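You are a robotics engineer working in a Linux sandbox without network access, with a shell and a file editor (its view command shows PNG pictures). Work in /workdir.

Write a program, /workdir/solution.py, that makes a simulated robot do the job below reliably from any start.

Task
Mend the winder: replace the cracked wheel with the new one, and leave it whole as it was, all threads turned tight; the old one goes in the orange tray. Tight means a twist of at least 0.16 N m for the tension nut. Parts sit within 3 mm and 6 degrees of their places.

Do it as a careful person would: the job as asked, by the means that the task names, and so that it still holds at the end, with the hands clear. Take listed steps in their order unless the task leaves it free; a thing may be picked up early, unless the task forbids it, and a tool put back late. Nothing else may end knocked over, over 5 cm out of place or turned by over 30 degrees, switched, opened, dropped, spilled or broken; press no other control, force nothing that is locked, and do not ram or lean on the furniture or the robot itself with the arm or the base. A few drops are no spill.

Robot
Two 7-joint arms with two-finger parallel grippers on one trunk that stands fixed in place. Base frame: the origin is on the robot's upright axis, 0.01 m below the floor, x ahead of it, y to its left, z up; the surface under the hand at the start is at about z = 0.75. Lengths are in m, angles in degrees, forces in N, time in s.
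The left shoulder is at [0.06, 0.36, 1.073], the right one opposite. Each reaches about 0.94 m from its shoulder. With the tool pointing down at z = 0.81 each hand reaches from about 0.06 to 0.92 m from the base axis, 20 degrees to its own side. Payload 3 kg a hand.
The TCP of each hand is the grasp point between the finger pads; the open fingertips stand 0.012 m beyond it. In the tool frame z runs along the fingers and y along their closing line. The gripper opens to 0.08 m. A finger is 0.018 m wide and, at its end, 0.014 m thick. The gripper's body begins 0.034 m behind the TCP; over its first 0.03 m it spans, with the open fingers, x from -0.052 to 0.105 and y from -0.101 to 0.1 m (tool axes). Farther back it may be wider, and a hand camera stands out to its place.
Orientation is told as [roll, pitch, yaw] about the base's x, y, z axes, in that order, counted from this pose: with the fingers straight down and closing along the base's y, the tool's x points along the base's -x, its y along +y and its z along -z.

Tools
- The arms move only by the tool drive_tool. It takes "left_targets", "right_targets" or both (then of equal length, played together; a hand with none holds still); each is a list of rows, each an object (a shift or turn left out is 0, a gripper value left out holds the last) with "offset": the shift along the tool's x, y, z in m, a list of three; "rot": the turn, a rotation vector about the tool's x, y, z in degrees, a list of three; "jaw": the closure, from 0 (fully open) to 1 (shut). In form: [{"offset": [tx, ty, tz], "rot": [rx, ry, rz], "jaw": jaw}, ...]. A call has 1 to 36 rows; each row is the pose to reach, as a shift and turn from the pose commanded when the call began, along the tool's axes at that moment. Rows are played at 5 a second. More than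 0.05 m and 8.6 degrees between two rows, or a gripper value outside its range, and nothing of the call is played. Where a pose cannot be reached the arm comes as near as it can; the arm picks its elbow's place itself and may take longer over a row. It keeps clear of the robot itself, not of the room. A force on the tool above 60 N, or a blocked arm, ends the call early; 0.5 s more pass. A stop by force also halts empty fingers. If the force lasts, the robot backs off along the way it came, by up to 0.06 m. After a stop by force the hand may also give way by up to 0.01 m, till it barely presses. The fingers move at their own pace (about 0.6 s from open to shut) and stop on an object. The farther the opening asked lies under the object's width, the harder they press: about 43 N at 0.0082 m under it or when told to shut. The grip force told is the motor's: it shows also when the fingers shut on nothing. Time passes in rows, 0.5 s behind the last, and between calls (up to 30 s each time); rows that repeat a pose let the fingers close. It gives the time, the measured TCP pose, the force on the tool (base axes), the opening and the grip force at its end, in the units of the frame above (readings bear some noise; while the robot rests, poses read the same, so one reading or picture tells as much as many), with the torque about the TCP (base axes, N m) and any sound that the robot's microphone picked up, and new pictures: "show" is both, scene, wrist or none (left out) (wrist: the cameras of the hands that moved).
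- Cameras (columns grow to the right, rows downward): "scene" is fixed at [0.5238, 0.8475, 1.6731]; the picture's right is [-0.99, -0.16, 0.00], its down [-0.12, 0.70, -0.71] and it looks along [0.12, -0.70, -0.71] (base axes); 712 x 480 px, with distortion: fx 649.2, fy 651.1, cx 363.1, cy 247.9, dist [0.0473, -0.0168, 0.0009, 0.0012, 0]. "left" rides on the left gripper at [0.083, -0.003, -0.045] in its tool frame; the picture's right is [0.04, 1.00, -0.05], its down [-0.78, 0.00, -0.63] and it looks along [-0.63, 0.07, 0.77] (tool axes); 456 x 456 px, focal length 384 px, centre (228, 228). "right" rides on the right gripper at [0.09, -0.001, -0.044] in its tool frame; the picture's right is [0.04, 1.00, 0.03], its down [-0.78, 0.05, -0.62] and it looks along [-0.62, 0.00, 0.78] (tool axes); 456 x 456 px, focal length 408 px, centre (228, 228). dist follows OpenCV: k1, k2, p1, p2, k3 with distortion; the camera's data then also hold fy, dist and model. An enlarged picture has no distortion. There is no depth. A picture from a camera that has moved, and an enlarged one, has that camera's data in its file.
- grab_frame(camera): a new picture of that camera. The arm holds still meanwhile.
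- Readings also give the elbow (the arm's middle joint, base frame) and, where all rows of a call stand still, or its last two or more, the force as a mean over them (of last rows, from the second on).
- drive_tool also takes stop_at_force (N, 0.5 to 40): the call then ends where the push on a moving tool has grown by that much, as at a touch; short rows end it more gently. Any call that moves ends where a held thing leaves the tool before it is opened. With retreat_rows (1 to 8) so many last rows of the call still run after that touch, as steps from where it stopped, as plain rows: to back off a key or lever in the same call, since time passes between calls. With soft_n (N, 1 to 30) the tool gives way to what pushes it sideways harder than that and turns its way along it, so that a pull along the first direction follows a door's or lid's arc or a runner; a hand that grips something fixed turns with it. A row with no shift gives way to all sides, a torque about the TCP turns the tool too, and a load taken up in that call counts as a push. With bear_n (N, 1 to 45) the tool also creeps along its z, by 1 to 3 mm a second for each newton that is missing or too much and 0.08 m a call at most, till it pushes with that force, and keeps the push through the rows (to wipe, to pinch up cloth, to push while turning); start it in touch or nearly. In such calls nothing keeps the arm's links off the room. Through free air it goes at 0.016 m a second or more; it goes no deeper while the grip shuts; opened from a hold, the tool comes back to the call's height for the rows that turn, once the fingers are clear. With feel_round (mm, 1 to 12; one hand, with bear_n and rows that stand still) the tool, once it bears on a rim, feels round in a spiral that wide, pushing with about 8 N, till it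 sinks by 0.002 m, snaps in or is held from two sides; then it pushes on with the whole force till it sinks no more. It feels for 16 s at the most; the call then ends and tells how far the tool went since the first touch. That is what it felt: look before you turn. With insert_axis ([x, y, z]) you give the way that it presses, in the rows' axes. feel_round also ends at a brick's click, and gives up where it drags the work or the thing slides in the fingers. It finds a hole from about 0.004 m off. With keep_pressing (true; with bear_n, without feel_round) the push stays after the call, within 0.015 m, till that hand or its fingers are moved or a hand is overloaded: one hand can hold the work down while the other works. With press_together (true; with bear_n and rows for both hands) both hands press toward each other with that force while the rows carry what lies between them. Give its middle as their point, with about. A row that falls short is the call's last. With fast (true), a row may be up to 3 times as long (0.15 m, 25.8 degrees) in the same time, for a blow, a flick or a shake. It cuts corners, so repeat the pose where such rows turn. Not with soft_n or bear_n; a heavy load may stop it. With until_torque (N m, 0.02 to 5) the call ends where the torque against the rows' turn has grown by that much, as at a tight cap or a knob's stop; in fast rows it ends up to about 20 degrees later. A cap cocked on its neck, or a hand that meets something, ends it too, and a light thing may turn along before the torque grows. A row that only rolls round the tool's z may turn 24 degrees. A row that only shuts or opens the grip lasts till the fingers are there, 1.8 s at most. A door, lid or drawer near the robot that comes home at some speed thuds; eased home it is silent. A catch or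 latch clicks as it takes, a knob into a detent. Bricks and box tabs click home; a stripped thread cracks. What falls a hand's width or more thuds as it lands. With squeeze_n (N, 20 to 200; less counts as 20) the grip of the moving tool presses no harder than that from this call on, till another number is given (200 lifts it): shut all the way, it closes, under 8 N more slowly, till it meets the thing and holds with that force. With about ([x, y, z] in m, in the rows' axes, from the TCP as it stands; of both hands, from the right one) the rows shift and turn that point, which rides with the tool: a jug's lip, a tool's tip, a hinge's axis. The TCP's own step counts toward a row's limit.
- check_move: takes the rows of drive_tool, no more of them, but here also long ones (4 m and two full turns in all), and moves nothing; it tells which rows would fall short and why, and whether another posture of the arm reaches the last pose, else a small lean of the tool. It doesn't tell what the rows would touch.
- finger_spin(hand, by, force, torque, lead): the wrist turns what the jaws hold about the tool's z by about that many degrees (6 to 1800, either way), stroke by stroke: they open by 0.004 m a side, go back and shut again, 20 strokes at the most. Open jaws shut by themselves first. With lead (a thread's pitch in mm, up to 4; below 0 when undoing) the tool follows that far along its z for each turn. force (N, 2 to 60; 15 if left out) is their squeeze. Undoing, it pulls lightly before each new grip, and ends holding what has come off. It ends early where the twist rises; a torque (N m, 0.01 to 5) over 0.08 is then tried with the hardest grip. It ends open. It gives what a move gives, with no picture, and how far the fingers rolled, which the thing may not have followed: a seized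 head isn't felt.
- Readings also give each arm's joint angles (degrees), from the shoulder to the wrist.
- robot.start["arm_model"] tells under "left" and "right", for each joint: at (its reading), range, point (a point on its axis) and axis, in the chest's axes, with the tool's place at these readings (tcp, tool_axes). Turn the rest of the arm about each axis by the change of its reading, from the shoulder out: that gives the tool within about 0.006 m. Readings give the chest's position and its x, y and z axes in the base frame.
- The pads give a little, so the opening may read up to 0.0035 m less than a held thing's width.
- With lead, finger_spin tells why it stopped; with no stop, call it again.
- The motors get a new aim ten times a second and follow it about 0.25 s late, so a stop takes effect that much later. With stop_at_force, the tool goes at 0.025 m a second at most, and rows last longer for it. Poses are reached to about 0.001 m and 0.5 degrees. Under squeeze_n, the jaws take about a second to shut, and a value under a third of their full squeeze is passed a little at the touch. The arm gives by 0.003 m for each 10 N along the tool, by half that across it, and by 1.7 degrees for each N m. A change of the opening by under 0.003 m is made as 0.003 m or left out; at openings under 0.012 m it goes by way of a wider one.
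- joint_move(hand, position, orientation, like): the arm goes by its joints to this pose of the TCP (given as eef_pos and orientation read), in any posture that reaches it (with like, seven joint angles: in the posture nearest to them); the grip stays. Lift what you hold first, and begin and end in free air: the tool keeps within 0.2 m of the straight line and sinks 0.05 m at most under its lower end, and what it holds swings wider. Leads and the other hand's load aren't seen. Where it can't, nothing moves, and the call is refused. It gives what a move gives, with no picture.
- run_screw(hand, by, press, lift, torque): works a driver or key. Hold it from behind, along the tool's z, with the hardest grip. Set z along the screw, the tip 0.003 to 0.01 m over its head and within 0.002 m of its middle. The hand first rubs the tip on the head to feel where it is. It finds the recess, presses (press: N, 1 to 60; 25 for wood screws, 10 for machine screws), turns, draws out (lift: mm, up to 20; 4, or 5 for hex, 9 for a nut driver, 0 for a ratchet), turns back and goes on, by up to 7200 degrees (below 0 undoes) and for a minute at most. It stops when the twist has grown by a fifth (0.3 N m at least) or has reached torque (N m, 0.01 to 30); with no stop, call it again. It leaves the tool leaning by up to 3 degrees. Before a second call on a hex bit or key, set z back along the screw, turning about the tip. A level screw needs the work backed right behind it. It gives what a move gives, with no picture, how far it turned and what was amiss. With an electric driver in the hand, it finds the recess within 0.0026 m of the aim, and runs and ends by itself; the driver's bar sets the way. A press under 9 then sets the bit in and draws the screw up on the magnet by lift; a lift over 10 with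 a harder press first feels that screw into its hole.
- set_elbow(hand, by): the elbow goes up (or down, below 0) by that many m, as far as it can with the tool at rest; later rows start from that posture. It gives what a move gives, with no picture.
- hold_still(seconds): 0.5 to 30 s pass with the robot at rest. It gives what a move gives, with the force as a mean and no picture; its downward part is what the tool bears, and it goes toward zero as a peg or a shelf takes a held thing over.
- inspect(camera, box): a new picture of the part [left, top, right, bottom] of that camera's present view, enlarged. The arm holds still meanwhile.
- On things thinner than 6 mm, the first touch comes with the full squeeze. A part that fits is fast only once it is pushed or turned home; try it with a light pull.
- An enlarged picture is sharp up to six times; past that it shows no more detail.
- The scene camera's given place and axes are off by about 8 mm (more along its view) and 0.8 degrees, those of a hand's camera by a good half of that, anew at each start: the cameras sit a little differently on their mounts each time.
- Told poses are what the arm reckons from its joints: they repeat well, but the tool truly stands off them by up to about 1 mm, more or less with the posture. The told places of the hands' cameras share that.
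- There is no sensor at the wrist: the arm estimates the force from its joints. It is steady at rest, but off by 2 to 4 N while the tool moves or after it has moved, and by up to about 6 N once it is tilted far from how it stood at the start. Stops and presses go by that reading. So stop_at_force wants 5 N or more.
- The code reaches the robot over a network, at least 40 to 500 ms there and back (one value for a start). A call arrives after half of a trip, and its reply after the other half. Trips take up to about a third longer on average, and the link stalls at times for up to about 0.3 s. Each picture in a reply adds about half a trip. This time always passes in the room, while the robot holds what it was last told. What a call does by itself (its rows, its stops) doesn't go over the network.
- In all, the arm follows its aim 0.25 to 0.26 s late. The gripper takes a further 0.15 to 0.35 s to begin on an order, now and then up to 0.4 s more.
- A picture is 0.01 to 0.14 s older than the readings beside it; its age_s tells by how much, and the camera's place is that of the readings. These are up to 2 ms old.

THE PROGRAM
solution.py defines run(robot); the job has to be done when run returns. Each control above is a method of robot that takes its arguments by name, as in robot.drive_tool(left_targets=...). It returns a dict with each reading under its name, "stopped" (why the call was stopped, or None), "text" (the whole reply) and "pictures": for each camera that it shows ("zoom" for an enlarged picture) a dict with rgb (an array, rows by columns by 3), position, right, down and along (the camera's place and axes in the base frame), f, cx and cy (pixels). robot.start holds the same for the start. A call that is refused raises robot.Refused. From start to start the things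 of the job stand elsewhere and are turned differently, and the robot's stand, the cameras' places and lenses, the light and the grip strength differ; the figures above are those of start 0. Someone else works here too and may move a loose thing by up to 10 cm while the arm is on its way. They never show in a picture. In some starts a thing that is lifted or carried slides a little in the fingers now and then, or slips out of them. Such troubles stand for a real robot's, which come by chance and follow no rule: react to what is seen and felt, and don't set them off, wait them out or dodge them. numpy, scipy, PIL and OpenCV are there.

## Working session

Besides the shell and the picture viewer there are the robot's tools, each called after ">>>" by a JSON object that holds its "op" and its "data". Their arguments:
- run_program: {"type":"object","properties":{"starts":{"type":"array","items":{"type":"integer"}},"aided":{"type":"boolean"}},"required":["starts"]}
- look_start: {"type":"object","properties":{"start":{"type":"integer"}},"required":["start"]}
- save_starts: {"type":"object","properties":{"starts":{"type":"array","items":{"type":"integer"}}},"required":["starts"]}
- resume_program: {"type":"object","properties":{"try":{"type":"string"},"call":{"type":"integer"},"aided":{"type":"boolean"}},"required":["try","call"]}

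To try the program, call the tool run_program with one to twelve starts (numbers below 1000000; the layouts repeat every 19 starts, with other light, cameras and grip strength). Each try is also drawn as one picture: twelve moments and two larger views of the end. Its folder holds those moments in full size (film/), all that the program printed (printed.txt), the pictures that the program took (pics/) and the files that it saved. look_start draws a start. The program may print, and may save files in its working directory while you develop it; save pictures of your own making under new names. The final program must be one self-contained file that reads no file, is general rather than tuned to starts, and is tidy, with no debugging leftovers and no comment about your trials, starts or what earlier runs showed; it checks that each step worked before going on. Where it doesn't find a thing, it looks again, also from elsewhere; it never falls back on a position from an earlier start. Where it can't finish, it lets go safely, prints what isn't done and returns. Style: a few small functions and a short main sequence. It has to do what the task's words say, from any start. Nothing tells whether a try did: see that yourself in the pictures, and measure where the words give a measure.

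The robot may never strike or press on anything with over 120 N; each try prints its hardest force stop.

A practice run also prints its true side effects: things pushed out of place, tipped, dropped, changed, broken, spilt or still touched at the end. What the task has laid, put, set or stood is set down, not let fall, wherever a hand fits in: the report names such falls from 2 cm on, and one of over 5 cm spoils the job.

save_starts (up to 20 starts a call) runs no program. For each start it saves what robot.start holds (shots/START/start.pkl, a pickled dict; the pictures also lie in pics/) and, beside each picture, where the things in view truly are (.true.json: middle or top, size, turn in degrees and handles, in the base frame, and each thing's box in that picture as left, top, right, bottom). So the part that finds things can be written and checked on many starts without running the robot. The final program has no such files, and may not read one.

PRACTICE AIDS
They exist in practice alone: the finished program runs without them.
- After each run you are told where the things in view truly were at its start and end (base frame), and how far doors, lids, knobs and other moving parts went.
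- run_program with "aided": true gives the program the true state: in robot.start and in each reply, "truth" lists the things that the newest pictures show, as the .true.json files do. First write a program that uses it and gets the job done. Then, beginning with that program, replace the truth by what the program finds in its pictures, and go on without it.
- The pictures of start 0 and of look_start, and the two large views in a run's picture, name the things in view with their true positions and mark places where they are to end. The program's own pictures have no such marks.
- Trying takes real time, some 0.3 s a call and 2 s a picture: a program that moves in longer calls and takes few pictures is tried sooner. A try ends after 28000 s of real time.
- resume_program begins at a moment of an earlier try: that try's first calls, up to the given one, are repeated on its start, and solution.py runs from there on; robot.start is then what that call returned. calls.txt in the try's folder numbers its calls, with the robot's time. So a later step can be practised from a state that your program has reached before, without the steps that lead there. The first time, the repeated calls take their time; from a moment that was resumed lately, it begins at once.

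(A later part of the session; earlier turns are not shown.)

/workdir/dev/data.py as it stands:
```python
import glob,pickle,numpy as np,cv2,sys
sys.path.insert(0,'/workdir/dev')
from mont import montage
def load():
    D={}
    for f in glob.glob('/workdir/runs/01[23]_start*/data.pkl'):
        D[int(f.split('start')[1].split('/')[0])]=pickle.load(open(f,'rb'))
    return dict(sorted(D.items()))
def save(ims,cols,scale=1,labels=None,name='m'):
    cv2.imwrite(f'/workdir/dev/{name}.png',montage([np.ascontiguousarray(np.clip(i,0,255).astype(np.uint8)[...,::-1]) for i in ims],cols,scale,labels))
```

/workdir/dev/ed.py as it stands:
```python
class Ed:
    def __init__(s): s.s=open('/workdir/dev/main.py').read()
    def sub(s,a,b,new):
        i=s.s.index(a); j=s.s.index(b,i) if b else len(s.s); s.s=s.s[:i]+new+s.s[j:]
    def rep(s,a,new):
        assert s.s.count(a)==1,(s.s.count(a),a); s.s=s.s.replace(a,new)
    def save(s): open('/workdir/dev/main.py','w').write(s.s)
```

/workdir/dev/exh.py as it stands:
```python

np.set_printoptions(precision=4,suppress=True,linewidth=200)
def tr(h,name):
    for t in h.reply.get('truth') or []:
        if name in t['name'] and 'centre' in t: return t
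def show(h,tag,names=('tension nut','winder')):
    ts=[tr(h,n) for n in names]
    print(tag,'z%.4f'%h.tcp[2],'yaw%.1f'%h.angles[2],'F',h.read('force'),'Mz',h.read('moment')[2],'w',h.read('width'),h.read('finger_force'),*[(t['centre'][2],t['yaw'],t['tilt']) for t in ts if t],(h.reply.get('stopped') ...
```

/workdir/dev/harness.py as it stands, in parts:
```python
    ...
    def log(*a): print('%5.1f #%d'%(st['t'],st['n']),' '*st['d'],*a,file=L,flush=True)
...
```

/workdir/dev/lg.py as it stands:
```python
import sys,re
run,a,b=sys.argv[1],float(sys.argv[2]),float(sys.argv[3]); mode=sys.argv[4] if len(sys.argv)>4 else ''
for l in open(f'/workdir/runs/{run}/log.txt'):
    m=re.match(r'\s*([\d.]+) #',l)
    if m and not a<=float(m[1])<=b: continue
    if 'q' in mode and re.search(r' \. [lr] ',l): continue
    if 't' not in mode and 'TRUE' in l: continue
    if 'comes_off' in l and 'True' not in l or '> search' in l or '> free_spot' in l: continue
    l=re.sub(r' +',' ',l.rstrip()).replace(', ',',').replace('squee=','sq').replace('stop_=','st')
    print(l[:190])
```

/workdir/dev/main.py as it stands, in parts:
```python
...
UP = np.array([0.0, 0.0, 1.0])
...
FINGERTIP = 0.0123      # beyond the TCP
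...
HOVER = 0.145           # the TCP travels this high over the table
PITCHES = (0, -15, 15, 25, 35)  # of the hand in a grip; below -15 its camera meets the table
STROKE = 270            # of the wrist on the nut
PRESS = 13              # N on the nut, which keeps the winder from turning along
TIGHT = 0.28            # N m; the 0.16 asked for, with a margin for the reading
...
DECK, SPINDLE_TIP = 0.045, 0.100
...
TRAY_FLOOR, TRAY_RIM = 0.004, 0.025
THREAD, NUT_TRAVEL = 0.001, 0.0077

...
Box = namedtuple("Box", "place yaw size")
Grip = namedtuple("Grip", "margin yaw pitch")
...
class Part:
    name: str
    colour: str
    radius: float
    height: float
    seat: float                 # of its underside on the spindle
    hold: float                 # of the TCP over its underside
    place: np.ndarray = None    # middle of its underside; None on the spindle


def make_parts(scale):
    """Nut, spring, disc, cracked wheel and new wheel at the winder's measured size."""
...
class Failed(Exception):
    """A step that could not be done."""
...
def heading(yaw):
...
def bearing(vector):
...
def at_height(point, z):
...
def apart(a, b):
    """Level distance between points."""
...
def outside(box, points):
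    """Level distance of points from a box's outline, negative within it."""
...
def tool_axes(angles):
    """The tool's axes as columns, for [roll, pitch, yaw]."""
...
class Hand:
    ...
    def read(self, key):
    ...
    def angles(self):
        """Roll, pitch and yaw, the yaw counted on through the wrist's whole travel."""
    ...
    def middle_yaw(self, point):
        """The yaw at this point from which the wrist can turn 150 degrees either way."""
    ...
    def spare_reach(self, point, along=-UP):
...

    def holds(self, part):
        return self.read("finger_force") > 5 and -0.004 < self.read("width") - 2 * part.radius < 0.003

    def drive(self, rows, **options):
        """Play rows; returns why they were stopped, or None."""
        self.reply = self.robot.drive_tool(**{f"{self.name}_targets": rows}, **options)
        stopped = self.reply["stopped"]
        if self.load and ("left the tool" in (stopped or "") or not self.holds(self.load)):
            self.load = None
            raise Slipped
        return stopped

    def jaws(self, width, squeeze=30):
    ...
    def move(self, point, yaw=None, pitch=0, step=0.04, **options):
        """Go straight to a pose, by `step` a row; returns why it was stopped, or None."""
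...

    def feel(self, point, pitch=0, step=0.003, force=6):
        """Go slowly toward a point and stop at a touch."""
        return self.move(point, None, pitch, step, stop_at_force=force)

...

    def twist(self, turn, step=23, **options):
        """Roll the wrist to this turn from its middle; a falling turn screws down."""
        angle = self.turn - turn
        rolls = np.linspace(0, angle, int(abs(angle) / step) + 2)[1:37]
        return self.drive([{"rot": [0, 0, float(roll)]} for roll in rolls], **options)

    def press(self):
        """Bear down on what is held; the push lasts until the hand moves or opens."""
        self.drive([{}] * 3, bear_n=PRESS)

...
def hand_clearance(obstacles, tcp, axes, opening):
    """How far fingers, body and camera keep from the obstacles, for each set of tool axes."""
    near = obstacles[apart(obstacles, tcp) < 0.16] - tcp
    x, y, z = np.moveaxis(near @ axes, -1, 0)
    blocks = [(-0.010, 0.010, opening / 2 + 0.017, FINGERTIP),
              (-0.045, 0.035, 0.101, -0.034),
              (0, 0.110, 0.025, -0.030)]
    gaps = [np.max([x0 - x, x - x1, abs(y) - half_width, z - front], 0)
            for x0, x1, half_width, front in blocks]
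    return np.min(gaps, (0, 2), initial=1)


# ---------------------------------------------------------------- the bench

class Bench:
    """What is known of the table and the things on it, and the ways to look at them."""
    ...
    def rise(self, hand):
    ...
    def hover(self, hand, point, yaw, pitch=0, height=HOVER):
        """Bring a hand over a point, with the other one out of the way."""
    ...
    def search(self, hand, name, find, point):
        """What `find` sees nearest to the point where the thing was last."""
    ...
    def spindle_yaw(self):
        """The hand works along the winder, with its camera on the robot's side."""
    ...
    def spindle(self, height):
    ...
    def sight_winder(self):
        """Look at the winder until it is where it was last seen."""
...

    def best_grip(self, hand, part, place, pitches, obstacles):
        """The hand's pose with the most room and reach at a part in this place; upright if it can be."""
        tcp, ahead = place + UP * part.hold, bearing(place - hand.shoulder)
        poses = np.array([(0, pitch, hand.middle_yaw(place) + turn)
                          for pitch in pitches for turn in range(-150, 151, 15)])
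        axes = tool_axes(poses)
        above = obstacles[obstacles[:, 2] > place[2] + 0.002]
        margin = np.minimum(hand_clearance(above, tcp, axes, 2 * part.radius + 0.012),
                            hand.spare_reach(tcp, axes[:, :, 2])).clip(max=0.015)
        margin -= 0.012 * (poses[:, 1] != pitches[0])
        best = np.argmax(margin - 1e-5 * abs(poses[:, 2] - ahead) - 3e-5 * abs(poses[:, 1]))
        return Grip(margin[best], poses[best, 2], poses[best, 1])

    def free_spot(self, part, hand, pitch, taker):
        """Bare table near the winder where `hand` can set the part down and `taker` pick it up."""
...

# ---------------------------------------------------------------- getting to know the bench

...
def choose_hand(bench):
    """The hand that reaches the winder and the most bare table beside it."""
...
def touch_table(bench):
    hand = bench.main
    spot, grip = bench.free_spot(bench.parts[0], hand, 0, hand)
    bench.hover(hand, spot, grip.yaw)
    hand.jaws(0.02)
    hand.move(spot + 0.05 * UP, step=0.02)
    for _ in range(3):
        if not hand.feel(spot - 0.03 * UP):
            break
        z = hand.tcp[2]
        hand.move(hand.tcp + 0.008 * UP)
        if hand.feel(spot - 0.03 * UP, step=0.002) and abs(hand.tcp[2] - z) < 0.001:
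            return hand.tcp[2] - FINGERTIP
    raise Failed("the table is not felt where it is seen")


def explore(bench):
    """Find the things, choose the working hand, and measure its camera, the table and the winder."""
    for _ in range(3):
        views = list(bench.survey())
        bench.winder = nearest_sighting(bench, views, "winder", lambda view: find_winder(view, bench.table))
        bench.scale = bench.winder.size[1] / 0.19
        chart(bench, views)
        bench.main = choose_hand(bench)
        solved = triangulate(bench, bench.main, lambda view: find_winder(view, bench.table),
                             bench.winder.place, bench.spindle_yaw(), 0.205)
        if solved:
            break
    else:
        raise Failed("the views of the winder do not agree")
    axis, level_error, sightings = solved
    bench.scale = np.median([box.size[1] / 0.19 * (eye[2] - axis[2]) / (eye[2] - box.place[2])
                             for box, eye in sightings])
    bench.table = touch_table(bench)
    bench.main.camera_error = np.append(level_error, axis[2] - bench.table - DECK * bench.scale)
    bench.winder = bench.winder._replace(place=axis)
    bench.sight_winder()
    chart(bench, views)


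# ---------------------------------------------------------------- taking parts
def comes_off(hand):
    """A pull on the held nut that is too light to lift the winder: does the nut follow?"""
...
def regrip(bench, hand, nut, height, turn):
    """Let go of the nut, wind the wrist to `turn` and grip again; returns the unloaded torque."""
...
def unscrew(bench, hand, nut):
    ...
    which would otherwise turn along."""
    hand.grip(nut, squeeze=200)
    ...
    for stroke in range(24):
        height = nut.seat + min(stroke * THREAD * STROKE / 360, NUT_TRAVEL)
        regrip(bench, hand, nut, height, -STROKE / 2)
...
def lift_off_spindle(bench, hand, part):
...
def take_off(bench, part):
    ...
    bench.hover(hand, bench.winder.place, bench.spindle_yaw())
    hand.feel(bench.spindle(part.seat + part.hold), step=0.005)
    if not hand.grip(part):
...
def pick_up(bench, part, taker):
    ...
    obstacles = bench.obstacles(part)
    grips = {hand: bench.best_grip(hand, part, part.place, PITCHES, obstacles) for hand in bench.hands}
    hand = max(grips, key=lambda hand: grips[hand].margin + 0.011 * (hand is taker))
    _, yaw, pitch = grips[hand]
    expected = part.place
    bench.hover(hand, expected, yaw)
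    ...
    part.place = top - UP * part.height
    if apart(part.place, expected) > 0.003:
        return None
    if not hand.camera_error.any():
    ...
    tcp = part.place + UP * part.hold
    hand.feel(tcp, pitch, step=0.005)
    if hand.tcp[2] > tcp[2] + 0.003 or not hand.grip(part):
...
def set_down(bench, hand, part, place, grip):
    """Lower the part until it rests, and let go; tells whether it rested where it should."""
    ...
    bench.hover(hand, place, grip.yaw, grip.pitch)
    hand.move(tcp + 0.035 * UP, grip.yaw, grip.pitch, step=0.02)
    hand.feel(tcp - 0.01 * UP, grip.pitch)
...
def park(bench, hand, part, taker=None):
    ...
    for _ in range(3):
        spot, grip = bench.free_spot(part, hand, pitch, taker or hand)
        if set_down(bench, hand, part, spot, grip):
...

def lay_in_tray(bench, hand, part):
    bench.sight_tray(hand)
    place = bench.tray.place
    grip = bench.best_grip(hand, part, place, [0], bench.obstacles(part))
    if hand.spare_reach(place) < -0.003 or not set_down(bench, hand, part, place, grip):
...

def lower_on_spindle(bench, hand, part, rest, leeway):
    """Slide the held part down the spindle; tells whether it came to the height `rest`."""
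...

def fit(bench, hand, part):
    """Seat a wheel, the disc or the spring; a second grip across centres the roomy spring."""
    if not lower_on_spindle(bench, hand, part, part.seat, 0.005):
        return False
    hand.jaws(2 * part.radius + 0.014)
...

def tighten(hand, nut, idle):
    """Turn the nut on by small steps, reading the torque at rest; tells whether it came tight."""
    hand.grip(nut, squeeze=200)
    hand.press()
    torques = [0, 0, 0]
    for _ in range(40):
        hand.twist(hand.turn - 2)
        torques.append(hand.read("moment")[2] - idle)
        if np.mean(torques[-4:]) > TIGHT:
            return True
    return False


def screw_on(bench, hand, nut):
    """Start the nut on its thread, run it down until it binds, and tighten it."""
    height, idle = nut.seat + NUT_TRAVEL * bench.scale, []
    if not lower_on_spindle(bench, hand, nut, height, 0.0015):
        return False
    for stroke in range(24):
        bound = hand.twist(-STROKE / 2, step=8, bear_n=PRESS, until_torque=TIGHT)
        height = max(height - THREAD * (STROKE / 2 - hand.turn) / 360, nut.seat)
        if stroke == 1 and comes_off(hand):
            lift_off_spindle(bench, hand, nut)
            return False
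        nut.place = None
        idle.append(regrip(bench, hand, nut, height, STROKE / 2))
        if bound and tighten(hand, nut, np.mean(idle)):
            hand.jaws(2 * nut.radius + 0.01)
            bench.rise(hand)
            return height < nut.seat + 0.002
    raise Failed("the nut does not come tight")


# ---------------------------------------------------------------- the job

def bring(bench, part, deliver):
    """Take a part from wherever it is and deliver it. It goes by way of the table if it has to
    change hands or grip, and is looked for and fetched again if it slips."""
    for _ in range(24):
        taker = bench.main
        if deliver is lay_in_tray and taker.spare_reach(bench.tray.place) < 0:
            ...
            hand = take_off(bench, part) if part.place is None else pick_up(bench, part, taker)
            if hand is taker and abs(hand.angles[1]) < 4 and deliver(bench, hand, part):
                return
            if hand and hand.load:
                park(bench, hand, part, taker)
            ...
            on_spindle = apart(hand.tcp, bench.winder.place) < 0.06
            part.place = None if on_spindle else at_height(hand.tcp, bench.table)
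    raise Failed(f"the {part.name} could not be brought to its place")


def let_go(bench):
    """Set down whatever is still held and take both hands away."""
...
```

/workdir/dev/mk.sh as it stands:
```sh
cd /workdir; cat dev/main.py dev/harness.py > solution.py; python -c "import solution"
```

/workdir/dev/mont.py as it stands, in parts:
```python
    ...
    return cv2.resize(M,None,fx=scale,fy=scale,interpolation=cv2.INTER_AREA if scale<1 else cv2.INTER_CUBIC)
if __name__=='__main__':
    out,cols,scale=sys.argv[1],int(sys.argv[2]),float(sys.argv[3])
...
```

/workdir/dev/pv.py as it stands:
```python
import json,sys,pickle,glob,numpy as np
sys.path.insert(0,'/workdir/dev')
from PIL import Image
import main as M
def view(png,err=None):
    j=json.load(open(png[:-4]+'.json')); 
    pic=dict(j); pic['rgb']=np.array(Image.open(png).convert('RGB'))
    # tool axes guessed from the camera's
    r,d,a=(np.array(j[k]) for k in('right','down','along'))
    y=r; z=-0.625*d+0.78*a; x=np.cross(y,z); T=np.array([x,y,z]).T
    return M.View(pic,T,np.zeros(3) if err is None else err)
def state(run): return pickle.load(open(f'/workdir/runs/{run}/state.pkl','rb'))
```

```bash
cd /workdir && grep "TRUE bobbin" runs/019_start0/log.txt | awk '$1>740{print $1,$9}' | tr '\n' ';' | cut -c1-600; echo; python dev/lg.py 019_start0 795 850 | cut -c1-130 | head -40; python dev/lg.py 019_start3 262 271 t| cut -c1-150;  python dev/lg.py 019_start3 369 384 t| cut -c1-150
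```

```text
742.9 -57.0;749.7 -57.0;758.2 -57.0;759.9 -57.0;766.6 -57.0;774.3 -60.0;783.0 -60.0;791.5 -62.0;800.1 -62.0;816.6 -63.0;818.1 -77.0;824.1 -77.0;827.2 -77.0;829.5 -78.0;830.7 -80.0;834.3 -82.0;

797.1 #412 . r 12 0.6563 -0.0380 h0.0904 [0.1,-0.1,-151.7] F [1.1,0.1,1.8] Mz 0.1 w 0.0362 0.1
798.5 #413 . r 2 0.6562 -0.0365 h0.0984 [-0.4,0.1,-151.4] F [0.4,-0.4,1.0] Mz 0.22 w 0.0362 0.1
800.1 #414 . r 1 sq30 0.6561 -0.0363 h0.0985 [-0.3,0.1,-151.7] F [0.5,-0.2,1.0] Mz 0.26 w 0.0253 27.8
807.9 #415 . r 34 bear_=13 until=0.28 0.6570 -0.0361 h0.0975 [0.1,0.0,-60.7] F [-1.1,-3.4,14.6] Mz 0.51 w 0.0253 28.3
809.8 #416 . r 1 sq30 0.6569 -0.0361 h0.0975 [0.1,0.0,-60.7] F [0.7,-1.4,2.4] Mz 0.22 w 0.0362 0.0
813.1 #417 . r 12 0.6566 -0.0361 h0.0910 [-0.1,0.2,-151.9] F [-0.1,-0.4,1.5] Mz 0.1 w 0.0362 0.0
814.4 #418 . r 2 0.6562 -0.0375 h0.0974 [-0.3,-0.3,-152.4] F [0.2,-1.0,1.7] Mz 0.09 w 0.0362 0.1
816.6 #419 . r 1 sq30 0.6561 -0.0374 h0.0973 [-0.3,-0.3,-152.4] F [0.1,-1.0,1.7] Mz 0.12 w 0.0253 26.2
818.1 #420 . r 34 bear_=13 until=0.28 0.6572 -0.0367 h0.0973 [-0.3,-0.1,-165.0] F [1.6,1.4,2.1] Mz 0.12 w 0.0253 25.8 TORQUE
819.6 #421 . r 1 sq30 0.6572 -0.0367 h0.0973 [-0.3,-0.2,-165.0] F [0.8,0.6,2.1] Mz 0.2 w 0.0362 0.1
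820.7 #422 . r 1 0.6571 -0.0363 h0.0976 [-0.2,-0.1,-151.4] F [0.2,-0.3,0.9] Mz 0.13 w 0.0362 0.1
821.9 #423 . r 2 0.6561 -0.0376 h0.0971 [-0.2,-0.1,-151.6] F [-0.2,-0.2,0.7] Mz 0.19 w 0.0362 0.1
824.1 #424 . r 1 sq30 0.6562 -0.0376 h0.0971 [-0.3,-0.1,-151.6] F [-0.1,-0.3,0.5] Mz 0.19 w 0.025 25.9
824.1 #424 > tighten right nut 0.1373
825.7 #425 . r 1 sq200 0.6562 -0.0376 h0.0971 [-0.3,-0.1,-151.6] F [0.0,-0.3,0.8] Mz 0.19 w 0.0246 42.5
827.2 #426 . r 3 bear_=13 0.6562 -0.0376 h0.0971 [-0.2,-0.1,-151.6] F [-5.2,-4.1,14.6] Mz 0.19 w 0.0246 42.2
828.4 #427 . r 1 0.6562 -0.0375 h0.0971 [-0.2,-0.1,-153.1] F [-4.3,-3.4,13.0] Mz 0.28 w 0.0246 42.2
829.5 #428 . r 1 0.6568 -0.0371 h0.0972 [-0.3,-0.1,-154.7] F [-1.6,-2.5,12.2] Mz 0.39 w 0.0246 42.2
830.7 #429 . r 1 0.6575 -0.0365 h0.0972 [-0.5,-0.1,-156.8] F [1.1,-0.9,11.5] Mz 0.37 w 0.0246 42.2
831.7 #430 . r 1 0.6574 -0.0363 h0.0972 [-0.6,0.0,-158.5] F [-0.1,-0.2,12.5] Mz 0.68 w 0.0246 43.0
831.7 #430 < tighten True
834.3 #431 . r 1 sq30 0.6573 -0.0364 h0.0972 [-0.6,0.0,-158.7] F [0.7,0.1,1.9] Mz 0.27 w 0.0355 0.1
835.8 #432 . r 3 0.6564 -0.0370 h0.1378 [0.6,-0.1,-159.5] F [0.3,-0.5,3.3] Mz 0.17 w 0.0355 0.1
835.8 #432 < screw_on True
835.8 #432 < bring None
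835.8 #432 > let_go
837.1 #433 . r 1 sq30 0.6564 -0.0370 h0.1378 [0.6,-0.1,-159.5] F [0.0,-0.6,3.2] Mz 0.17 w 0.0454 0.1
843.5 #434 . r 27 0.3850 -0.4803 h0.3697 [0.2,-0.2,0.1] F [-0.4,-0.4,1.5] Mz 0.14 w 0.0454 0.1
845.2 #435 . l 1 sq30 0.3837 0.4792 h0.3682 [-0.1,-0.1,0.1] F [-0.1,-1.7,-2.2] Mz 0.09 w 0.0522 0.1
845.2 #435 < let_go None
845.2 #435 END cpu 10 table 0.7503 scale 0.9258 [array([-0.0025,-0.0008,-0.0059]),array([-0.003,0.003,-0.003])] ([ 0.6563 -0.0369 
262.9 #148 . r 13 st9 0.6660 -0.0303 h0.1448 [0.1,0.1,-10.8] F [0.3,-0.2,-0.8] Mz -0.18 w 0.0388 24.5
262.9 #148 TRUE bobbin winder [0.667,-0.031,0.8] -96.0 0 [0.747,0.853]
262.9 #148 TRUE cracked wheel [0.666,-0.03,0.879] -95.0 0 [0.872,0.886]
262.9 #148 < take_off right
262.9 #148 > park right wheel left
262.9 #148 < free_spot ([ 0.548 -0.046 0.747] (0.015 -12.24 0))
262.9 #148 > set_down right wheel [ 0.548 -0.046 0.747] (0.015 -12.24 0)
264.4 #149 . r 4 0.5480 -0.0457 h0.1448 [-0.4,-0.3,-12.3] F [-1.0,0.5,1.6] Mz -0.28 w 0.0388 24.1
264.4 #149 TRUE cracked wheel [0.548,-0.046,0.879] -97.0 1 [0.872,0.886]
266.2 #150 . r 6 0.5479 -0.0452 h0.0544 [0.2,0.1,-12.3] F [0.3,0.5,1.7] Mz -0.14 w 0.0388 23.7
266.2 #150 TRUE cracked wheel [0.548,-0.045,0.788] -97.0 0 [0.782,0.795]
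269.4 #151 . r 17 st6 0.5481 -0.0463 h0.0197 [0.1,0.2,-12.3] F [-1.7,0.2,1.9] Mz -0.19 w 0.0388 24.7 stopped in row 14 (right hand): the force on the 
269.4 #151 TRUE cracked wheel [0.548,-0.046,0.754] -97.0 0 [0.747,0.761]
270.9 #152 . r 1 sq30 0.5481 -0.0463 h0.0197 [0.1,0.1,-12.3] F [-1.1,0.1,1.2] Mz -0.17 w 0.0467 0.0
370.9 #218 . r 14 0.6372 -0.0249 h0.2044 [-0.2,-0.1,-10.4] F [-1.1,-1.8,-0.7] Mz -0.36 w 0.0322 26.1
370.9 #218 TRUE pressure disc [0.639,-0.025,0.942] -89.0 0 [0.937,0.946]
370.9 #219 < search ([ 0.6667 -0.0309 0.7942] -10.87 [0.0944 0.1992])
372.1 #220 . r 3 0.6669 -0.0314 h0.1452 [0.1,-0.1,-11.3] F [-1.4,-0.8,0.6] Mz -0.13 w 0.0322 26.4
372.1 #220 TRUE pressure disc [0.668,-0.032,0.882] -90.0 0 [0.878,0.887]
375.0 #221 . r 24 st6 0.6657 -0.0311 h0.1179 [0.0,-0.1,-11.3] F [-1.3,-1.0,1.3] Mz -0.19 w 0.0321 26.4 TOUCH
375.0 #221 TRUE pressure disc [0.668,-0.031,0.855] -90.0 0 [0.851,0.859]
380.7 #222 . r 3 bear_=5 feel_=5 0.6653 -0.0314 h0.0815 [0.1,-0.2,-11.3] F [0.1,0.3,2.5] Mz -0.1 w 0.0321 26.4 the right tool went since the first tou
380.7 #222 TRUE pressure disc [0.667,-0.032,0.818] -90.0 0 [0.814,0.823]
381.7 #223 . r 2 0.6651 -0.0314 h0.0822 [0.1,-0.2,-11.3] F [0.4,0.7,0.9] Mz -0.07 w 0.0321 26.3
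381.7 #223 TRUE pressure disc [0.667,-0.032,0.819] -90.0 0 [0.815,0.824]
382.7 #224 . r 3 st6 0.6655 -0.0311 h0.0814 [0.1,-0.3,-11.3] F [1.0,0.5,1.3] Mz -0.21 w 0.0321 26.6 TOUCH
382.7 #224 TRUE pressure disc [0.667,-0.031,0.819] -90.0 0 [0.814,0.823]
382.7 #224 < lower_on_spindle True
383.7 #225 . r 1 sq30 0.6655 -0.0311 h0.0814 [0.1,-0.3,-11.3] F [0.8,0.5,1.6] Mz -0.21 w 0.0471 0.1
383.7 #225 TRUE pressure disc [0.667,-0.031,0.818] -90.0 0 [0.814,0.823]
```

```bash
cd /workdir && cat > dev/nt.py <<'E'
import glob,re,sys
for d in sorted(glob.glob(f'/workdir/runs/{sys.argv[1]}_start*')):
    L=open(d+'/log.txt').read().split('\n')
    e=[l for l in L if 'END' in l][0].split(); tab,s=float(e[e.index('table')+1]),float(e[e.index('scale')+1])
    nz=lambda l:float(re.search(r'\[.*?, .*?, (.*?)\]',l)[1])
    N=[nz(l) for l in L if 'TRUE tension nut' in l]
    ii=[i for i,l in enumerate(L) if '> lower_on_spindle' in l and 'nut' in l]
    if not ii: continue
    out=[]; z=None
    for l in L[ii[0]:]:
        if '< lower_on' in l: break
        if 'stop_=6' in l or 'feel_' in l: out.append(('sp ' if 'feel_' in l else 'touch ')+'%.1f'%(1000*(float(re.search(r' h(\S+)',l)[1])-max(.013*s,.0138)-.09*s)))
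        if 'TRUE tension nut' in l and out: out.append('(%d)'%round(1000*(nz(l)-N[-1])))
    k=[i for i,l in enumerate(L) if '< unscrew' in l][0]
    print(d[14:],'s',s,'start-end %.0f'%(1000*(N[0]-N[-1])),'tip %.1f'%(10*s),'strokes off',sum('< comes_off' in l for l in L[:k])-1,*out)
E
python dev/nt.py '01[59]'; python dev/lg.py 019_start9 487 510 t | cut -c1-180 | grep -v "wheel\|disc\|spring"; python dev/lg.py 019_start8 515 530 t | cut -c1-180| grep -v "wheel\|disc\|spring"
```

```text
015_start17 s 0.9979 start-end 0 tip 10.0 strokes off 8 touch 6.9 (6)
015_start4 s 1.001 start-end 0 tip 10.0 strokes off 7 touch 10.3 (10) sp 6.4 (6) (6) touch 6.4
015_start5 s 1.027 start-end 0 tip 10.3 strokes off 8 touch 7.3 (7)
019_start0 s 0.9258 start-end 0 tip 9.3 strokes off 8 touch 6.3 (5)
019_start1 s 0.9688 start-end 0 tip 9.7 strokes off 10 touch 6.6 (7)
019_start2 s 1.057 start-end 0 tip 10.6 strokes off 8 touch 6.5 (6)
019_start3 s 1.048 start-end 0 tip 10.5 strokes off 8 touch 9.3 (8)
019_start6 s 0.9995 start-end 0 tip 10.0 strokes off 10 touch 6.9 (7)
019_start7 s 0.9975 start-end 0 tip 10.0 strokes off 10 touch 7.2 (7)
019_start8 s 1.051 start-end 0 tip 10.5 strokes off 7 touch 10.4 (10) sp 5.4 (5) touch 5.5
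019_start9 s 0.9758 start-end 0 tip 9.8 strokes off 9 touch 11.2 (9) sp 8.2 (6) (6) touch 8.3
488.3 #260 . r 3 0.6025 0.0080 h0.1441 [-0.3,0.1,-6.8] F [-0.4,0.7,-1.6] Mz -0.05 w 0.0264 27.9
488.3 #260 TRUE tension nut [0.605,0.008,0.875] 0.0 0 [0.867,0.882]
491.7 #261 . r 14 st6 0.6024 0.0091 h0.1128 [-0.2,0.3,-6.9] F [-2.5,-0.3,0.9] Mz 0.09 w 0.0264 28.1 TOUCH
491.7 #261 TRUE tension nut [0.605,0.009,0.843] 0.0 1 [0.836,0.851]
496.9 #262 . r 3 bear_=5 feel_=5 0.6017 0.0079 h0.1098 [-0.7,0.3,-6.5] F [-1.1,0.6,-0.4] Mz 0.12 w 0.0264 27.8 the right tool went since the first touch: [-0.001,-0.0011,-0.003] st
496.9 #262 TRUE bobbin winder [0.603,0.008,0.787] -91.0 0 [0.738,0.836]
496.9 #262 TRUE tension nut [0.603,0.008,0.84] 3.0 0 [0.833,0.848]
498.1 #263 . r 2 0.6017 0.0079 h0.1099 [-0.4,0.2,-6.5] F [2.5,3.5,-3.8] Mz 0.13 w 0.0264 27.3
498.1 #263 TRUE tension nut [0.603,0.007,0.84] 3.0 0 [0.833,0.848]
499.4 #264 . r 3 st6 0.6017 0.0079 h0.1099 [-0.2,0.0,-6.5] F [0.4,0.5,-1.7] Mz 0.15 w 0.0264 27.5 TOUCH
499.4 #264 < lower_on_spindle True
501.6 #265 . r 7 bear_=13 until=0.28 0.6022 0.0088 h0.1097 [0.1,0.0,-55.6] F [-3.6,-2.2,12.5] Mz 0.14 w 0.0264 26.7
501.6 #265 TRUE tension nut [0.603,0.008,0.84] -46.0 0 [0.833,0.848]
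503.3 #266 . r 1 sq30 0.6021 0.0087 h0.1096 [0.0,0.0,-55.6] F [-0.2,-0.9,-1.5] Mz 0.09 w 0.0374 0.1
506.5 #267 . r 12 0.6015 0.0076 h0.1022 [0.3,-0.4,-145.4] F [-0.6,0.7,-0.7] Mz 0.01 w 0.0374 0.0
507.6 #268 . r 2 0.6027 0.0092 h0.1078 [-0.1,0.2,-145.9] F [-2.1,0.7,-1.0] Mz -0.01 w 0.0374 0.0
509.1 #269 . r 1 sq30 0.6038 0.0080 h0.1090 [0.1,0.2,-146.0] F [0.0,-2.0,0.0] Mz 0.01 w 0.0264 28.0
509.1 #269 TRUE bobbin winder [0.603,0.007,0.787] -92.0 0 [0.738,0.836]
509.1 #269 TRUE tension nut [0.603,0.007,0.84] -45.0 0 [0.833,0.848]
517.4 #259 . r 12 st6 0.6582 -0.1785 h0.1188 [-0.1,-0.1,6.7] F [1.6,0.2,-0.4] Mz -0.04 w 0.0278 27.3 TOUCH
517.4 #259 TRUE tension nut [0.66,-0.178,0.851] -129.0 0 [0.844,0.859]
522.9 #260 . r 3 bear_=5 feel_=5 0.6566 -0.1808 h0.1138 [0.0,-0.1,6.7] F [2.2,0.6,0.2] Mz -0.03 w 0.0278 27.6 the right tool went since the first touch: [-0.0021,-0.0023,-0.0052] s
522.9 #260 TRUE tension nut [0.658,-0.181,0.846] -129.0 0 [0.838,0.854]
524.1 #261 . r 2 0.6566 -0.1808 h0.1138 [0.0,-0.1,6.7] F [2.4,0.7,-2.3] Mz -0.03 w 0.0278 27.4
525.3 #262 . r 2 st6 0.6566 -0.1808 h0.1139 [0.0,-0.2,6.7] F [1.1,0.4,0.1] Mz -0.02 w 0.0278 26.5
525.3 #262 < lower_on_spindle True
528.1 #263 . r 10 bear_=13 until=0.28 0.6574 -0.1791 h0.1135 [0.3,0.0,-73.1] F [0.1,2.0,13.0] Mz -0.12 w 0.0278 27.0
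528.1 #263 TRUE tension nut [0.658,-0.181,0.846] 152.0 0 [0.838,0.854]
530.0 #264 . r 1 sq30 0.6574 -0.1791 h0.1134 [0.2,0.0,-73.1] F [2.6,0.0,-1.6] Mz -0.12 w 0.0398 0.0
```

```bash
cd /workdir && python - <<'E'
import sys; sys.path.insert(0,'/workdir/dev')
from ed import Ed
e=Ed()
e.rep('''STROKE = 270 ''','''RIGHTING = ((0, 0), (45, 0), (90, 0), (0, 45), (0, -15))    # its turns and pitches at a fallen part
STROKE = 270 ''')
e.rep('PRESS = 13 ','PRESS = 15 ')
e.rep('THREAD, NUT_TRAVEL = 0.001, 0.0077','THREAD = 0.001')
e.rep('''    place: np.ndarray = None    # middle of its underside; None on the spindle
''','''    place: np.ndarray = None    # middle of its underside; None on the spindle
    tumbled: bool = False       # it may be lying on its side
''')
e.sub('    def holds(self','    def drive(','''    def holds(self, part):
        widths = [2 * part.radius] + [part.height] * part.tumbled
        return self.read("finger_force") > 5 and min(abs(self.read("width") - widths)) < 0.004

''')
e.rep('step=0.003, force=6):','step=0.002, force=6):')
e.rep('apart(obstacles, tcp) < 0.16','apart(obstacles, tcp) < 0.22')
e.sub('    def best_grip(','# ---------------------------------------------------------------- getting','''    def free_spot(self, part, hand, poses, taker):
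        """Bare table near the winder where `hand` can take these poses and `taker` pick the part up."""
        room = np.min([self.room, outside(self.winder, self.cells), outside(self.tray, self.cells)]
                      + [apart(self.cells, other.place) - other.radius for other in self.parts
                         if other is not part and other.place is not None], 0)
        usable = ((room > part.radius + 0.005) & (taker.spare_reach(self.cells) > 0)
                  & (hand.spare_reach(self.cells) > -0.004 * abs(poses[0][1])))
        spots, obstacles = self.cells[usable], self.obstacles(part)
        appeal = room[usable].clip(max=0.06) - 0.06 * apart(spots, self.winder.place)
        best = (-np.inf, None, None)
        for k in np.argsort(-appeal)[::1 + len(spots) // 400]:
            if appeal[k] + 3 * AMPLE < best[0] + 0.003:
                break
            grip = best_grip(hand, part, spots[k], obstacles, poses)
            margin = min(grip.margin, best_grip(taker, part, spots[k], obstacles).margin)
            if margin > -0.003 and appeal[k] + 3 * margin > best[0]:
                best = (appeal[k] + 3 * margin, spots[k], grip)
        if best[1] is None:
            raise Failed(f"there is no room to set down the {part.name}")
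        return best[1:]


''')
e.rep('''# ---------------------------------------------------------------- the bench
''','''def best_grip(hand, part, place, obstacles, poses=((0, 0),)):
    """The yaw at this place with the most room and reach for all the poses (turn, pitch)."""
    tcp, above = place + UP * part.hold, obstacles[obstacles[:, 2] > place[2] + 0.002]
    yaws = hand.middle_yaw(place) + np.arange(-150, 151 - max(poses)[0], 15)
    margins = np.full(len(yaws), AMPLE)
    for turn, pitch in poses:
        axes = tool_axes([(0, pitch, yaw + turn) for yaw in yaws])
        margins = np.min([margins, hand.spare_reach(tcp, axes[:, :, 2]),
                          hand_clearance(above, tcp, axes, 2 * part.radius + 0.012)], 0)
    best = np.argmax(margins - 1e-5 * abs(yaws - bearing(place - hand.shoulder)))
    return Grip(margins[best], yaws[best], poses[0][1])


# ---------------------------------------------------------------- the bench
''')
e.rep('''PITCHES = ''','''AMPLE = 0.015           # clearance or spare reach beyond which more is no better
PITCHES = ''')
e.rep('bench.free_spot(bench.parts[0], hand, 0, hand)','bench.free_spot(bench.parts[0], hand, [(0, 0)], hand)')
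e.rep('hand.feel(spot - 0.03 * UP, step=0.002)','hand.feel(spot - 0.03 * UP)')
e.rep('min(stroke * THREAD * STROKE / 360, NUT_TRAVEL)','min(stroke * THREAD * STROKE / 360, nut.height / 2)')
e.rep('hand.feel(bench.spindle(part.seat + part.hold), step=0.005)','hand.feel(bench.spindle(part.seat + part.hold), step=0.003)')
e.rep('hand.feel(tcp, pitch, step=0.005)','hand.feel(tcp, pitch, step=0.003)')
e.sub('    grips = {hand: bench.best_grip','    expected = part.place','''    choices = [(best_grip(hand, part, part.place, obstacles, [(0, pitch)]), hand)
               for pitch in PITCHES for hand in bench.hands]
    (_, yaw, pitch), hand = max(choices, key=lambda choice: (
        choice[0].margin - 0.012 * (choice[0].pitch != 0) + 0.011 * (choice[1] is taker)))
''')
e.rep('''    if apart(part.place, expected) > 0.003:
''','''    if part is bench.parts[1] and apart(part.place, expected) > 0.007:
        part.tumbled = True
    if apart(part.place, expected) > 0.003:
''')
e.rep('bench.free_spot(part, hand, pitch, taker or hand)','bench.free_spot(part, hand, [(0, pitch)], taker or hand)')
e.rep('bench.best_grip(hand, part, place, [0], bench.obstacles(part))','best_grip(hand, part, place, bench.obstacles(part))')
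e.rep('hand.move(tcp + 0.035 * UP, grip.yaw, grip.pitch, step=0.02)','hand.move(tcp + 0.03 * UP, grip.yaw, grip.pitch, step=0.02)')
e.rep('''def lay_in_tray''','''def stand_up(bench, hand, part):
    """Tell by two grips across each other whether the part lies on its side. If it does, take it
    round its waist with the hand leaning one way and set it down with the hand leaning the other."""
    spot, grip = bench.free_spot(part, hand, RIGHTING, hand)
    width = hand.read("width")
    if not set_down(bench, hand, part, spot, grip):
        return
    hand.jaws(2 * part.radius + 0.02)
    hand.twist(hand.turn + 90)
    if not hand.grip(part):
        raise Slipped
    by_its_ends = (hand.read("width") - width) * np.sign(part.height - 2 * part.radius)
    part.tumbled = bool(abs(by_its_ends) > 0.001)
    if by_its_ends < -0.001:
        hand.move(hand.tcp + 0.001 * UP, grip.yaw)
    hand.jaws(2 * part.radius + 0.02)
    if part.tumbled:
        hand.move(spot + 0.05 * UP, step=0.02)
        hand.move(spot + 0.05 * UP, grip.yaw, RIGHTING[-2][1])
        hand.feel(spot + 0.017 * UP, RIGHTING[-2][1])
        if not hand.grip(part):
            raise Slipped
        set_down(bench, hand, part, spot, grip._replace(pitch=RIGHTING[-1][1]))


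def lay_in_tray''')
e.sub('def lower_on_spindle','def fit(','''def lower_on_spindle(bench, hand, part, yaw, enough):
    """Slide the held part down the spindle; tells whether it sank below the height `enough`."""
    low, enough = bench.spindle(part.seat + part.hold - 0.004), bench.table + enough + part.hold
    bench.hover(hand, low, yaw)
    hand.feel(low)
    for _ in range(2):
        if hand.tcp[2] > enough and apart(hand.tcp, low) < 0.006:
            hand.drive([{}] * 3, bear_n=5, feel_round=5)
            hand.move(hand.tcp + 0.001 * UP)
            hand.feel(at_height(hand.tcp, low[2]))
    if hand.tcp[2] > enough or apart(hand.tcp, low) > 0.008:
        lift_off_spindle(bench, hand, part)
        return False
    return True


''')
e.rep('''    if not lower_on_spindle(bench, hand, part, part.seat, 0.005):
''','''    bench.sight_winder()
    if not lower_on_spindle(bench, hand, part, bench.spindle_yaw(), part.seat + 0.005):
        part.tumbled = part is bench.parts[1]
''')
e.sub('def tighten','# ---------------------------------------------------------------- the job','''def tighten(hand, nut, idle):
    """Turn the nut on by small steps, reading the torque at rest; tells whether it came tight."""
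    hand.grip(nut, squeeze=200)
    hand.press()
    torques = [0, 0, 0]
    for step in range(40):
        hand.twist(hand.turn - 2)
        torques.append(hand.read("moment")[2] - idle)
        if np.mean(torques[-4:]) > TIGHT:
            return True
        if step > 8 and np.mean(torques[-6:]) < TIGHT / 4:
            break
    return False


def screw_on(bench, hand, nut):
    """Start the nut on its thread, run it down until it binds, tighten it and feel for its top."""
    bench.sight_winder()
    yaw = max(bench.spindle_yaw(), hand.middle_yaw(bench.winder.place))
    if not lower_on_spindle(bench, hand, nut, yaw, SPINDLE_TIP * bench.scale - 0.001):
        return False
    idle = []
    for stroke in range(40):
        hand.press()
        bound = hand.twist(-STROKE / 2, step=5, until_torque=TIGHT)
        if stroke == 0 and comes_off(hand):
            lift_off_spindle(bench, hand, nut)
            return False
        nut.place = None
        idle.append(regrip(bench, hand, nut, nut.seat + 0.002, STROKE / 2))
        if bound and tighten(hand, nut, np.mean(idle)):
            break
    else:
        raise Failed("the nut does not come tight")
    top = bench.spindle(nut.seat + nut.height + FINGERTIP)
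    hand.jaws(2 * nut.radius + 0.01)
    bench.rise(hand)
    hand.jaws(nut.radius)
    hand.feel(top - 0.003 * UP)
    return abs(hand.tcp[2] - top[2]) < 0.0025


''')
e.sub('    def twist(self','    def press(self','''    def twist(self, turn, step=23, **options):
        """Roll the wrist to this turn from its middle; a falling turn screws down."""
        angle = self.turn - turn
        rows = [{"rot": [0, 0, float(roll)]}
                for roll in np.linspace(0, angle, int(abs(angle) / step) + 2)[1:]]
        stopped = self.drive(rows[:36], **options)
        return stopped if stopped or len(rows) <= 36 else self.twist(turn, step, **options)

''')
e.rep('''            if hand is taker and abs(hand.angles[1]) < 4 and deliver(bench, hand, part):
                return
''','''            if hand is taker and abs(hand.angles[1]) < 4:
                if part.tumbled:
                    stand_up(bench, hand, part)
                elif deliver(bench, hand, part):
                    return
''')
e.rep('''            part.place = None if on_spindle else at_height(hand.tcp, bench.table)
''','''            part.place = None if on_spindle else at_height(hand.tcp, bench.table)
            part.tumbled |= part is bench.parts[1]
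''')
e.save()
E
sh dev/mk.sh
cat > dev/t6.py <<'E'
import sys,glob,time; sys.path.insert(0,'/workdir/dev')
from pv import *
import cv2
from data import save
class R: start={}
def bench(run):
    s=state(run); b=M.Bench(R())
    for k in 'table scale cells room clutter'.split(): setattr(b,k,s[k])
    b.winder=M.Box(*s['winder']); b.tray=M.Box(*s['tray']); b.parts=M.make_parts(b.scale); b.main=M.choose_hand(b)
    return b
if __name__=='__main__':
    ims=[];lab=[]
    for d in sorted(sum((glob.glob(f'/workdir/runs/{a}_start*') for a in sys.argv[1:]),[]),key=lambda d:int(d.split('start')[1])%19):
        run=d.split('/')[-1]; b=bench(run); h=b.main
        im=np.repeat(np.clip(b.room*2500+60*(b.room>0),0,200)[...,None],3,2)
        ij=lambda p:(int((p[0]-.3)/.008+.5),int((p[1]+.75)/.008+.5))
        for p in b.obstacles(None):
            i,j=ij(p)
            if i<im.shape[0]: im[i,j]=(80+(p[2]-b.table)*1500,0,0)
        im=cv2.resize(im.astype(np.float32),None,fx=4,fy=4,interpolation=0); px=lambda p:(int((p[1]+.75)*500),int((p[0]-.3)*500))
        for k in (0,2):
            b.parts[k].place,g=b.free_spot(b.parts[k],h,[(0,0)],h); cv2.circle(im,px(b.parts[k].place),7,(0,0,255),-1)
        t=time.time()
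        try:
            p,g=b.free_spot(b.parts[1],h,M.RIGHTING,h); cv2.arrowedLine(im,px(p),px(p+.07*M.heading(g.yaw)),(0,255,0),2)
            print(run,h.name,p.round(3),'m%.3f yaw%.0f rel%.0f'%(g.margin,g.yaw,g.yaw-M.bearing(p-h.shoulder)),'%.1fs'%(time.time()-t))
        except M.Failed as e: print(run,e)
        ims.append(im[::-1,::-1][:,110:-110]); lab.append(run)
    save(ims,4,0.75,lab)
E
python dev/t6.py 015 019
```

```text
015_start17 s 0.9979 start-end 0 tip 10.0 strokes off 8 touch 6.9 (6)
015_start4 s 1.001 start-end 0 tip 10.0 strokes off 7 touch 10.3 (10) sp 6.4 (6) (6) touch 6.4
015_start5 s 1.027 start-end 0 tip 10.3 strokes off 8 touch 7.3 (7)
019_start0 right [ 0.628 -0.246  0.75 ] m0.015 yaw-19 rel-30 0.0s
019_start1 right [ 0.54  -0.086  0.744] m0.015 yaw135 rel105 0.0s
019_start2 left [ 0.676 -0.03   0.747] m0.015 yaw-152 rel-120 0.0s
019_start3 right [ 0.708 -0.254  0.747] m0.015 yaw-36 rel-45 0.0s
015_start4 left [ 0.556 -0.206  0.736] m0.015 yaw-154 rel-105 0.0s
015_start5 left [0.452 0.258 0.733] m0.015 yaw-15 rel0 0.0s
019_start6 left [0.572 0.034 0.746] m0.015 yaw-77 rel-45 0.1s
019_start7 left [0.62  0.018 0.742] m0.015 yaw-166 rel-135 0.0s
019_start8 right [ 0.668 -0.39   0.739] m0.015 yaw-33 rel-30 0.0s
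019_start9 right [ 0.62  -0.238  0.738] m0.015 yaw12 rel0 0.0s
015_start17 right [ 0.692 -0.294  0.744] m0.015 yaw-54 rel-60 0.0s
```

View /workdir/dev/m.png

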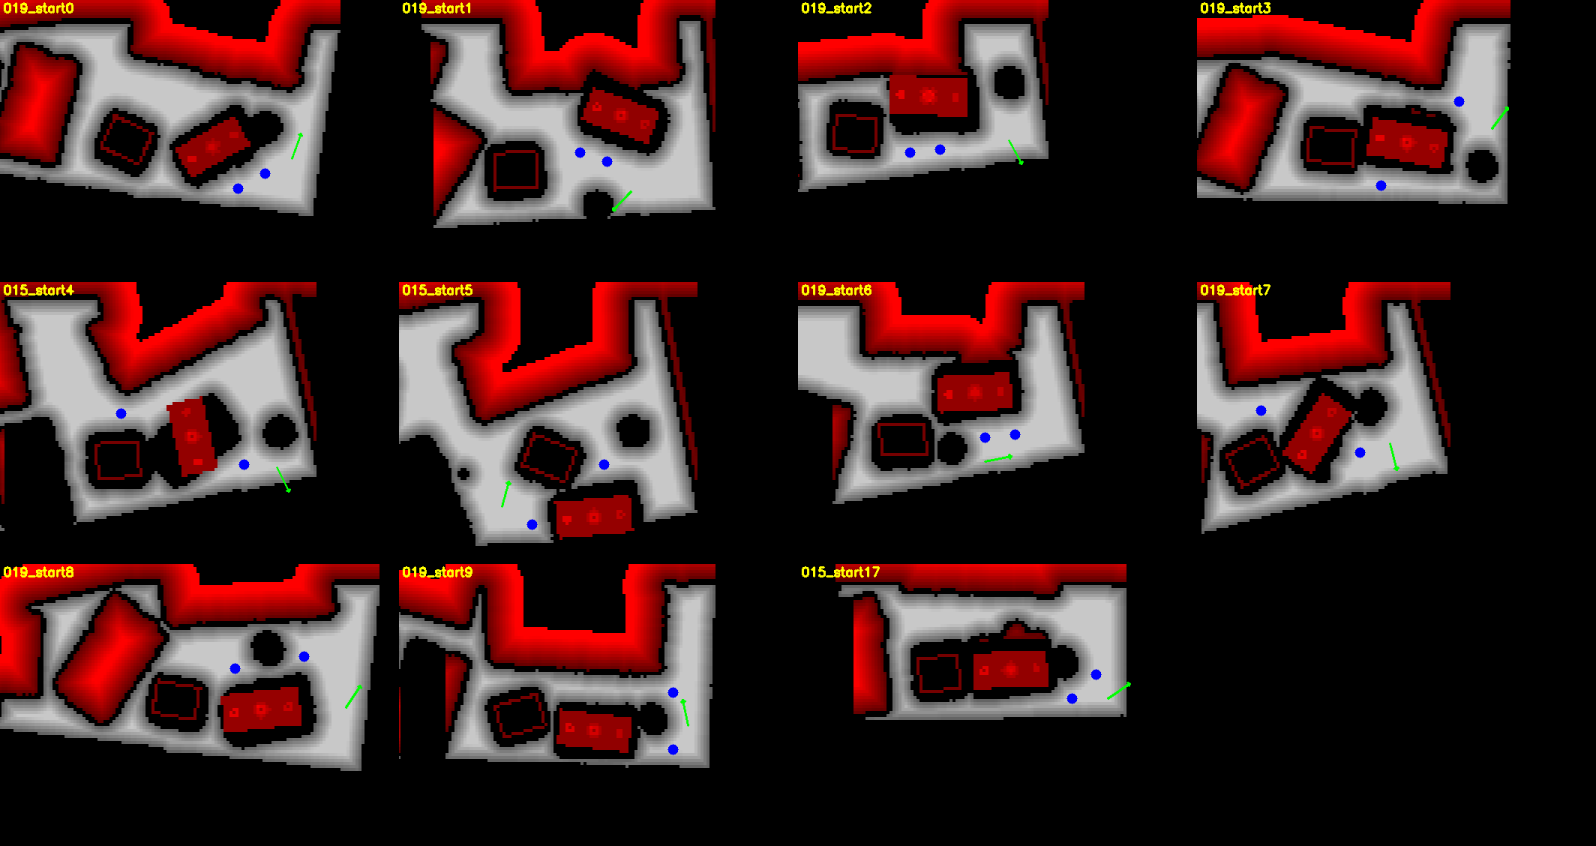

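```bash
cd /workdir && cat >> dev/exh.py <<'E'
def restore(robot,run):
    import pickle
    s=pickle.load(open(f'/workdir/runs/{run}/state.pkl','rb')); b=Bench(robot)
    for k in 'table scale cells room clutter'.split(): setattr(b,k,s[k])
    b.winder=Box(*s['winder']); b.tray=Box(*s['tray']); b.parts=make_parts(b.scale); b.main=choose_hand(b)
    for h in b.hands: h.camera_error=s['err'][h.name]
    return b
E
cat > dev/exl.sh <<'E'
cd /workdir; cat dev/main.py dev/exh.py $1 dev/harness.py > solution.py; python -c "import solution"
E
cat > dev/e2.py <<'E'
def run(robot):
    b=restore(robot,'015_start17'); h=b.main; sp=b.parts[1]
    b.parts[0].place=np.array([.691,-.191,b.table]); b.parts[3].place=b.tray.place
    h.load=sp; sp.tumbled=True; sp.place=np.array([.76,-.26,b.table])
    stand_up(b,h,sp)
    bring(b,sp,fit)
    bring(b,b.parts[0],screw_on)
    let_go(b)
E
sh dev/exl.sh dev/e2.py
```

```text
(no output)
```

>>> {"op": "resume_program", "data": {"try": "015_start17", "call": 275, "aided": true}}

```text
start 17: the program crashed; ended at 500 s after 8 calls; force stops 0; side effects: none; picture: runs/020_start17/film.png
truly, at the start (base frame, m): bobbin winder middle [0.767, -0.038, 0.794], turned -83.0 degrees; new wheel middle [0.78, -0.175, 0.751], turned -114.0 degrees; pressure disc middle [0.767, -0.038, 0.812], turned -83.0 degrees; tension spring middle [0.767, -0.038, 0.825], turned -83.0 degrees; tension nut middle [0.767, -0.038, 0.842], turned -83.0 degrees; cracked wheel middle [0.767, -0.038, 0.801], turned -83.0 degrees; orange tray top [0.751, 0.156, 0.748], turned -84.0 degrees; orange tray middle [0.751, 0.156, 0.758], turned -84.0 degrees; binding nut middle [0.736, 0.332, 0.766], turned -83.0 degrees; cream cotton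 swatch middle [0.726, 0.419, 0.761], turned -83.0 degrees
truly, at the end (base frame, m): bobbin winder middle [0.766, -0.038, 0.794], turned -83.0 degrees; new wheel middle [0.767, -0.037, 0.801], turned 168.0 degrees; pressure disc middle [0.766, -0.037, 0.812], turned -79.0 degrees; tension spring middle [0.772, -0.269, 0.752], turned -158.0 degrees; tension nut middle [0.691, -0.191, 0.752], turned 66.0 degrees; cracked wheel middle [0.756, 0.151, 0.755], turned -40.0 degrees; orange tray top [0.751, 0.156, 0.749], turned -84.0 degrees; cone holder middle [0.897, -0.49, 0.762], turned -77.0 degrees; cone holder middle [1.039, -0.523, 0.762], turned -54.0 degrees; cone pad middle [0.844, -0.627, 0.748], turned -89.0 degrees; cone pad middle [0.934, -0.626, 0.748], turned -89.0 degrees; leaflet middle [1.064, 0.045, 0.868], turned -91.0 degrees; orange tray middle [0.751, 0.156, 0.758], turned -84.0 degrees
Traceback (most recent call last):
  File "solution.py", line 987, in run
    try: _run(R())
         ~~~~^^^^^
  File "solution.py", line 935, in run
    stand_up(b,h,sp)
    ~~~~~~~~^^^^^^^^
  File "solution.py", line 960, in g
    try: r=f(*a,**k)
           ~^^^^^^^^
  File "solution.py", line 761, in stand_up
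    raise Slipped
<run_path>.Slipped
```

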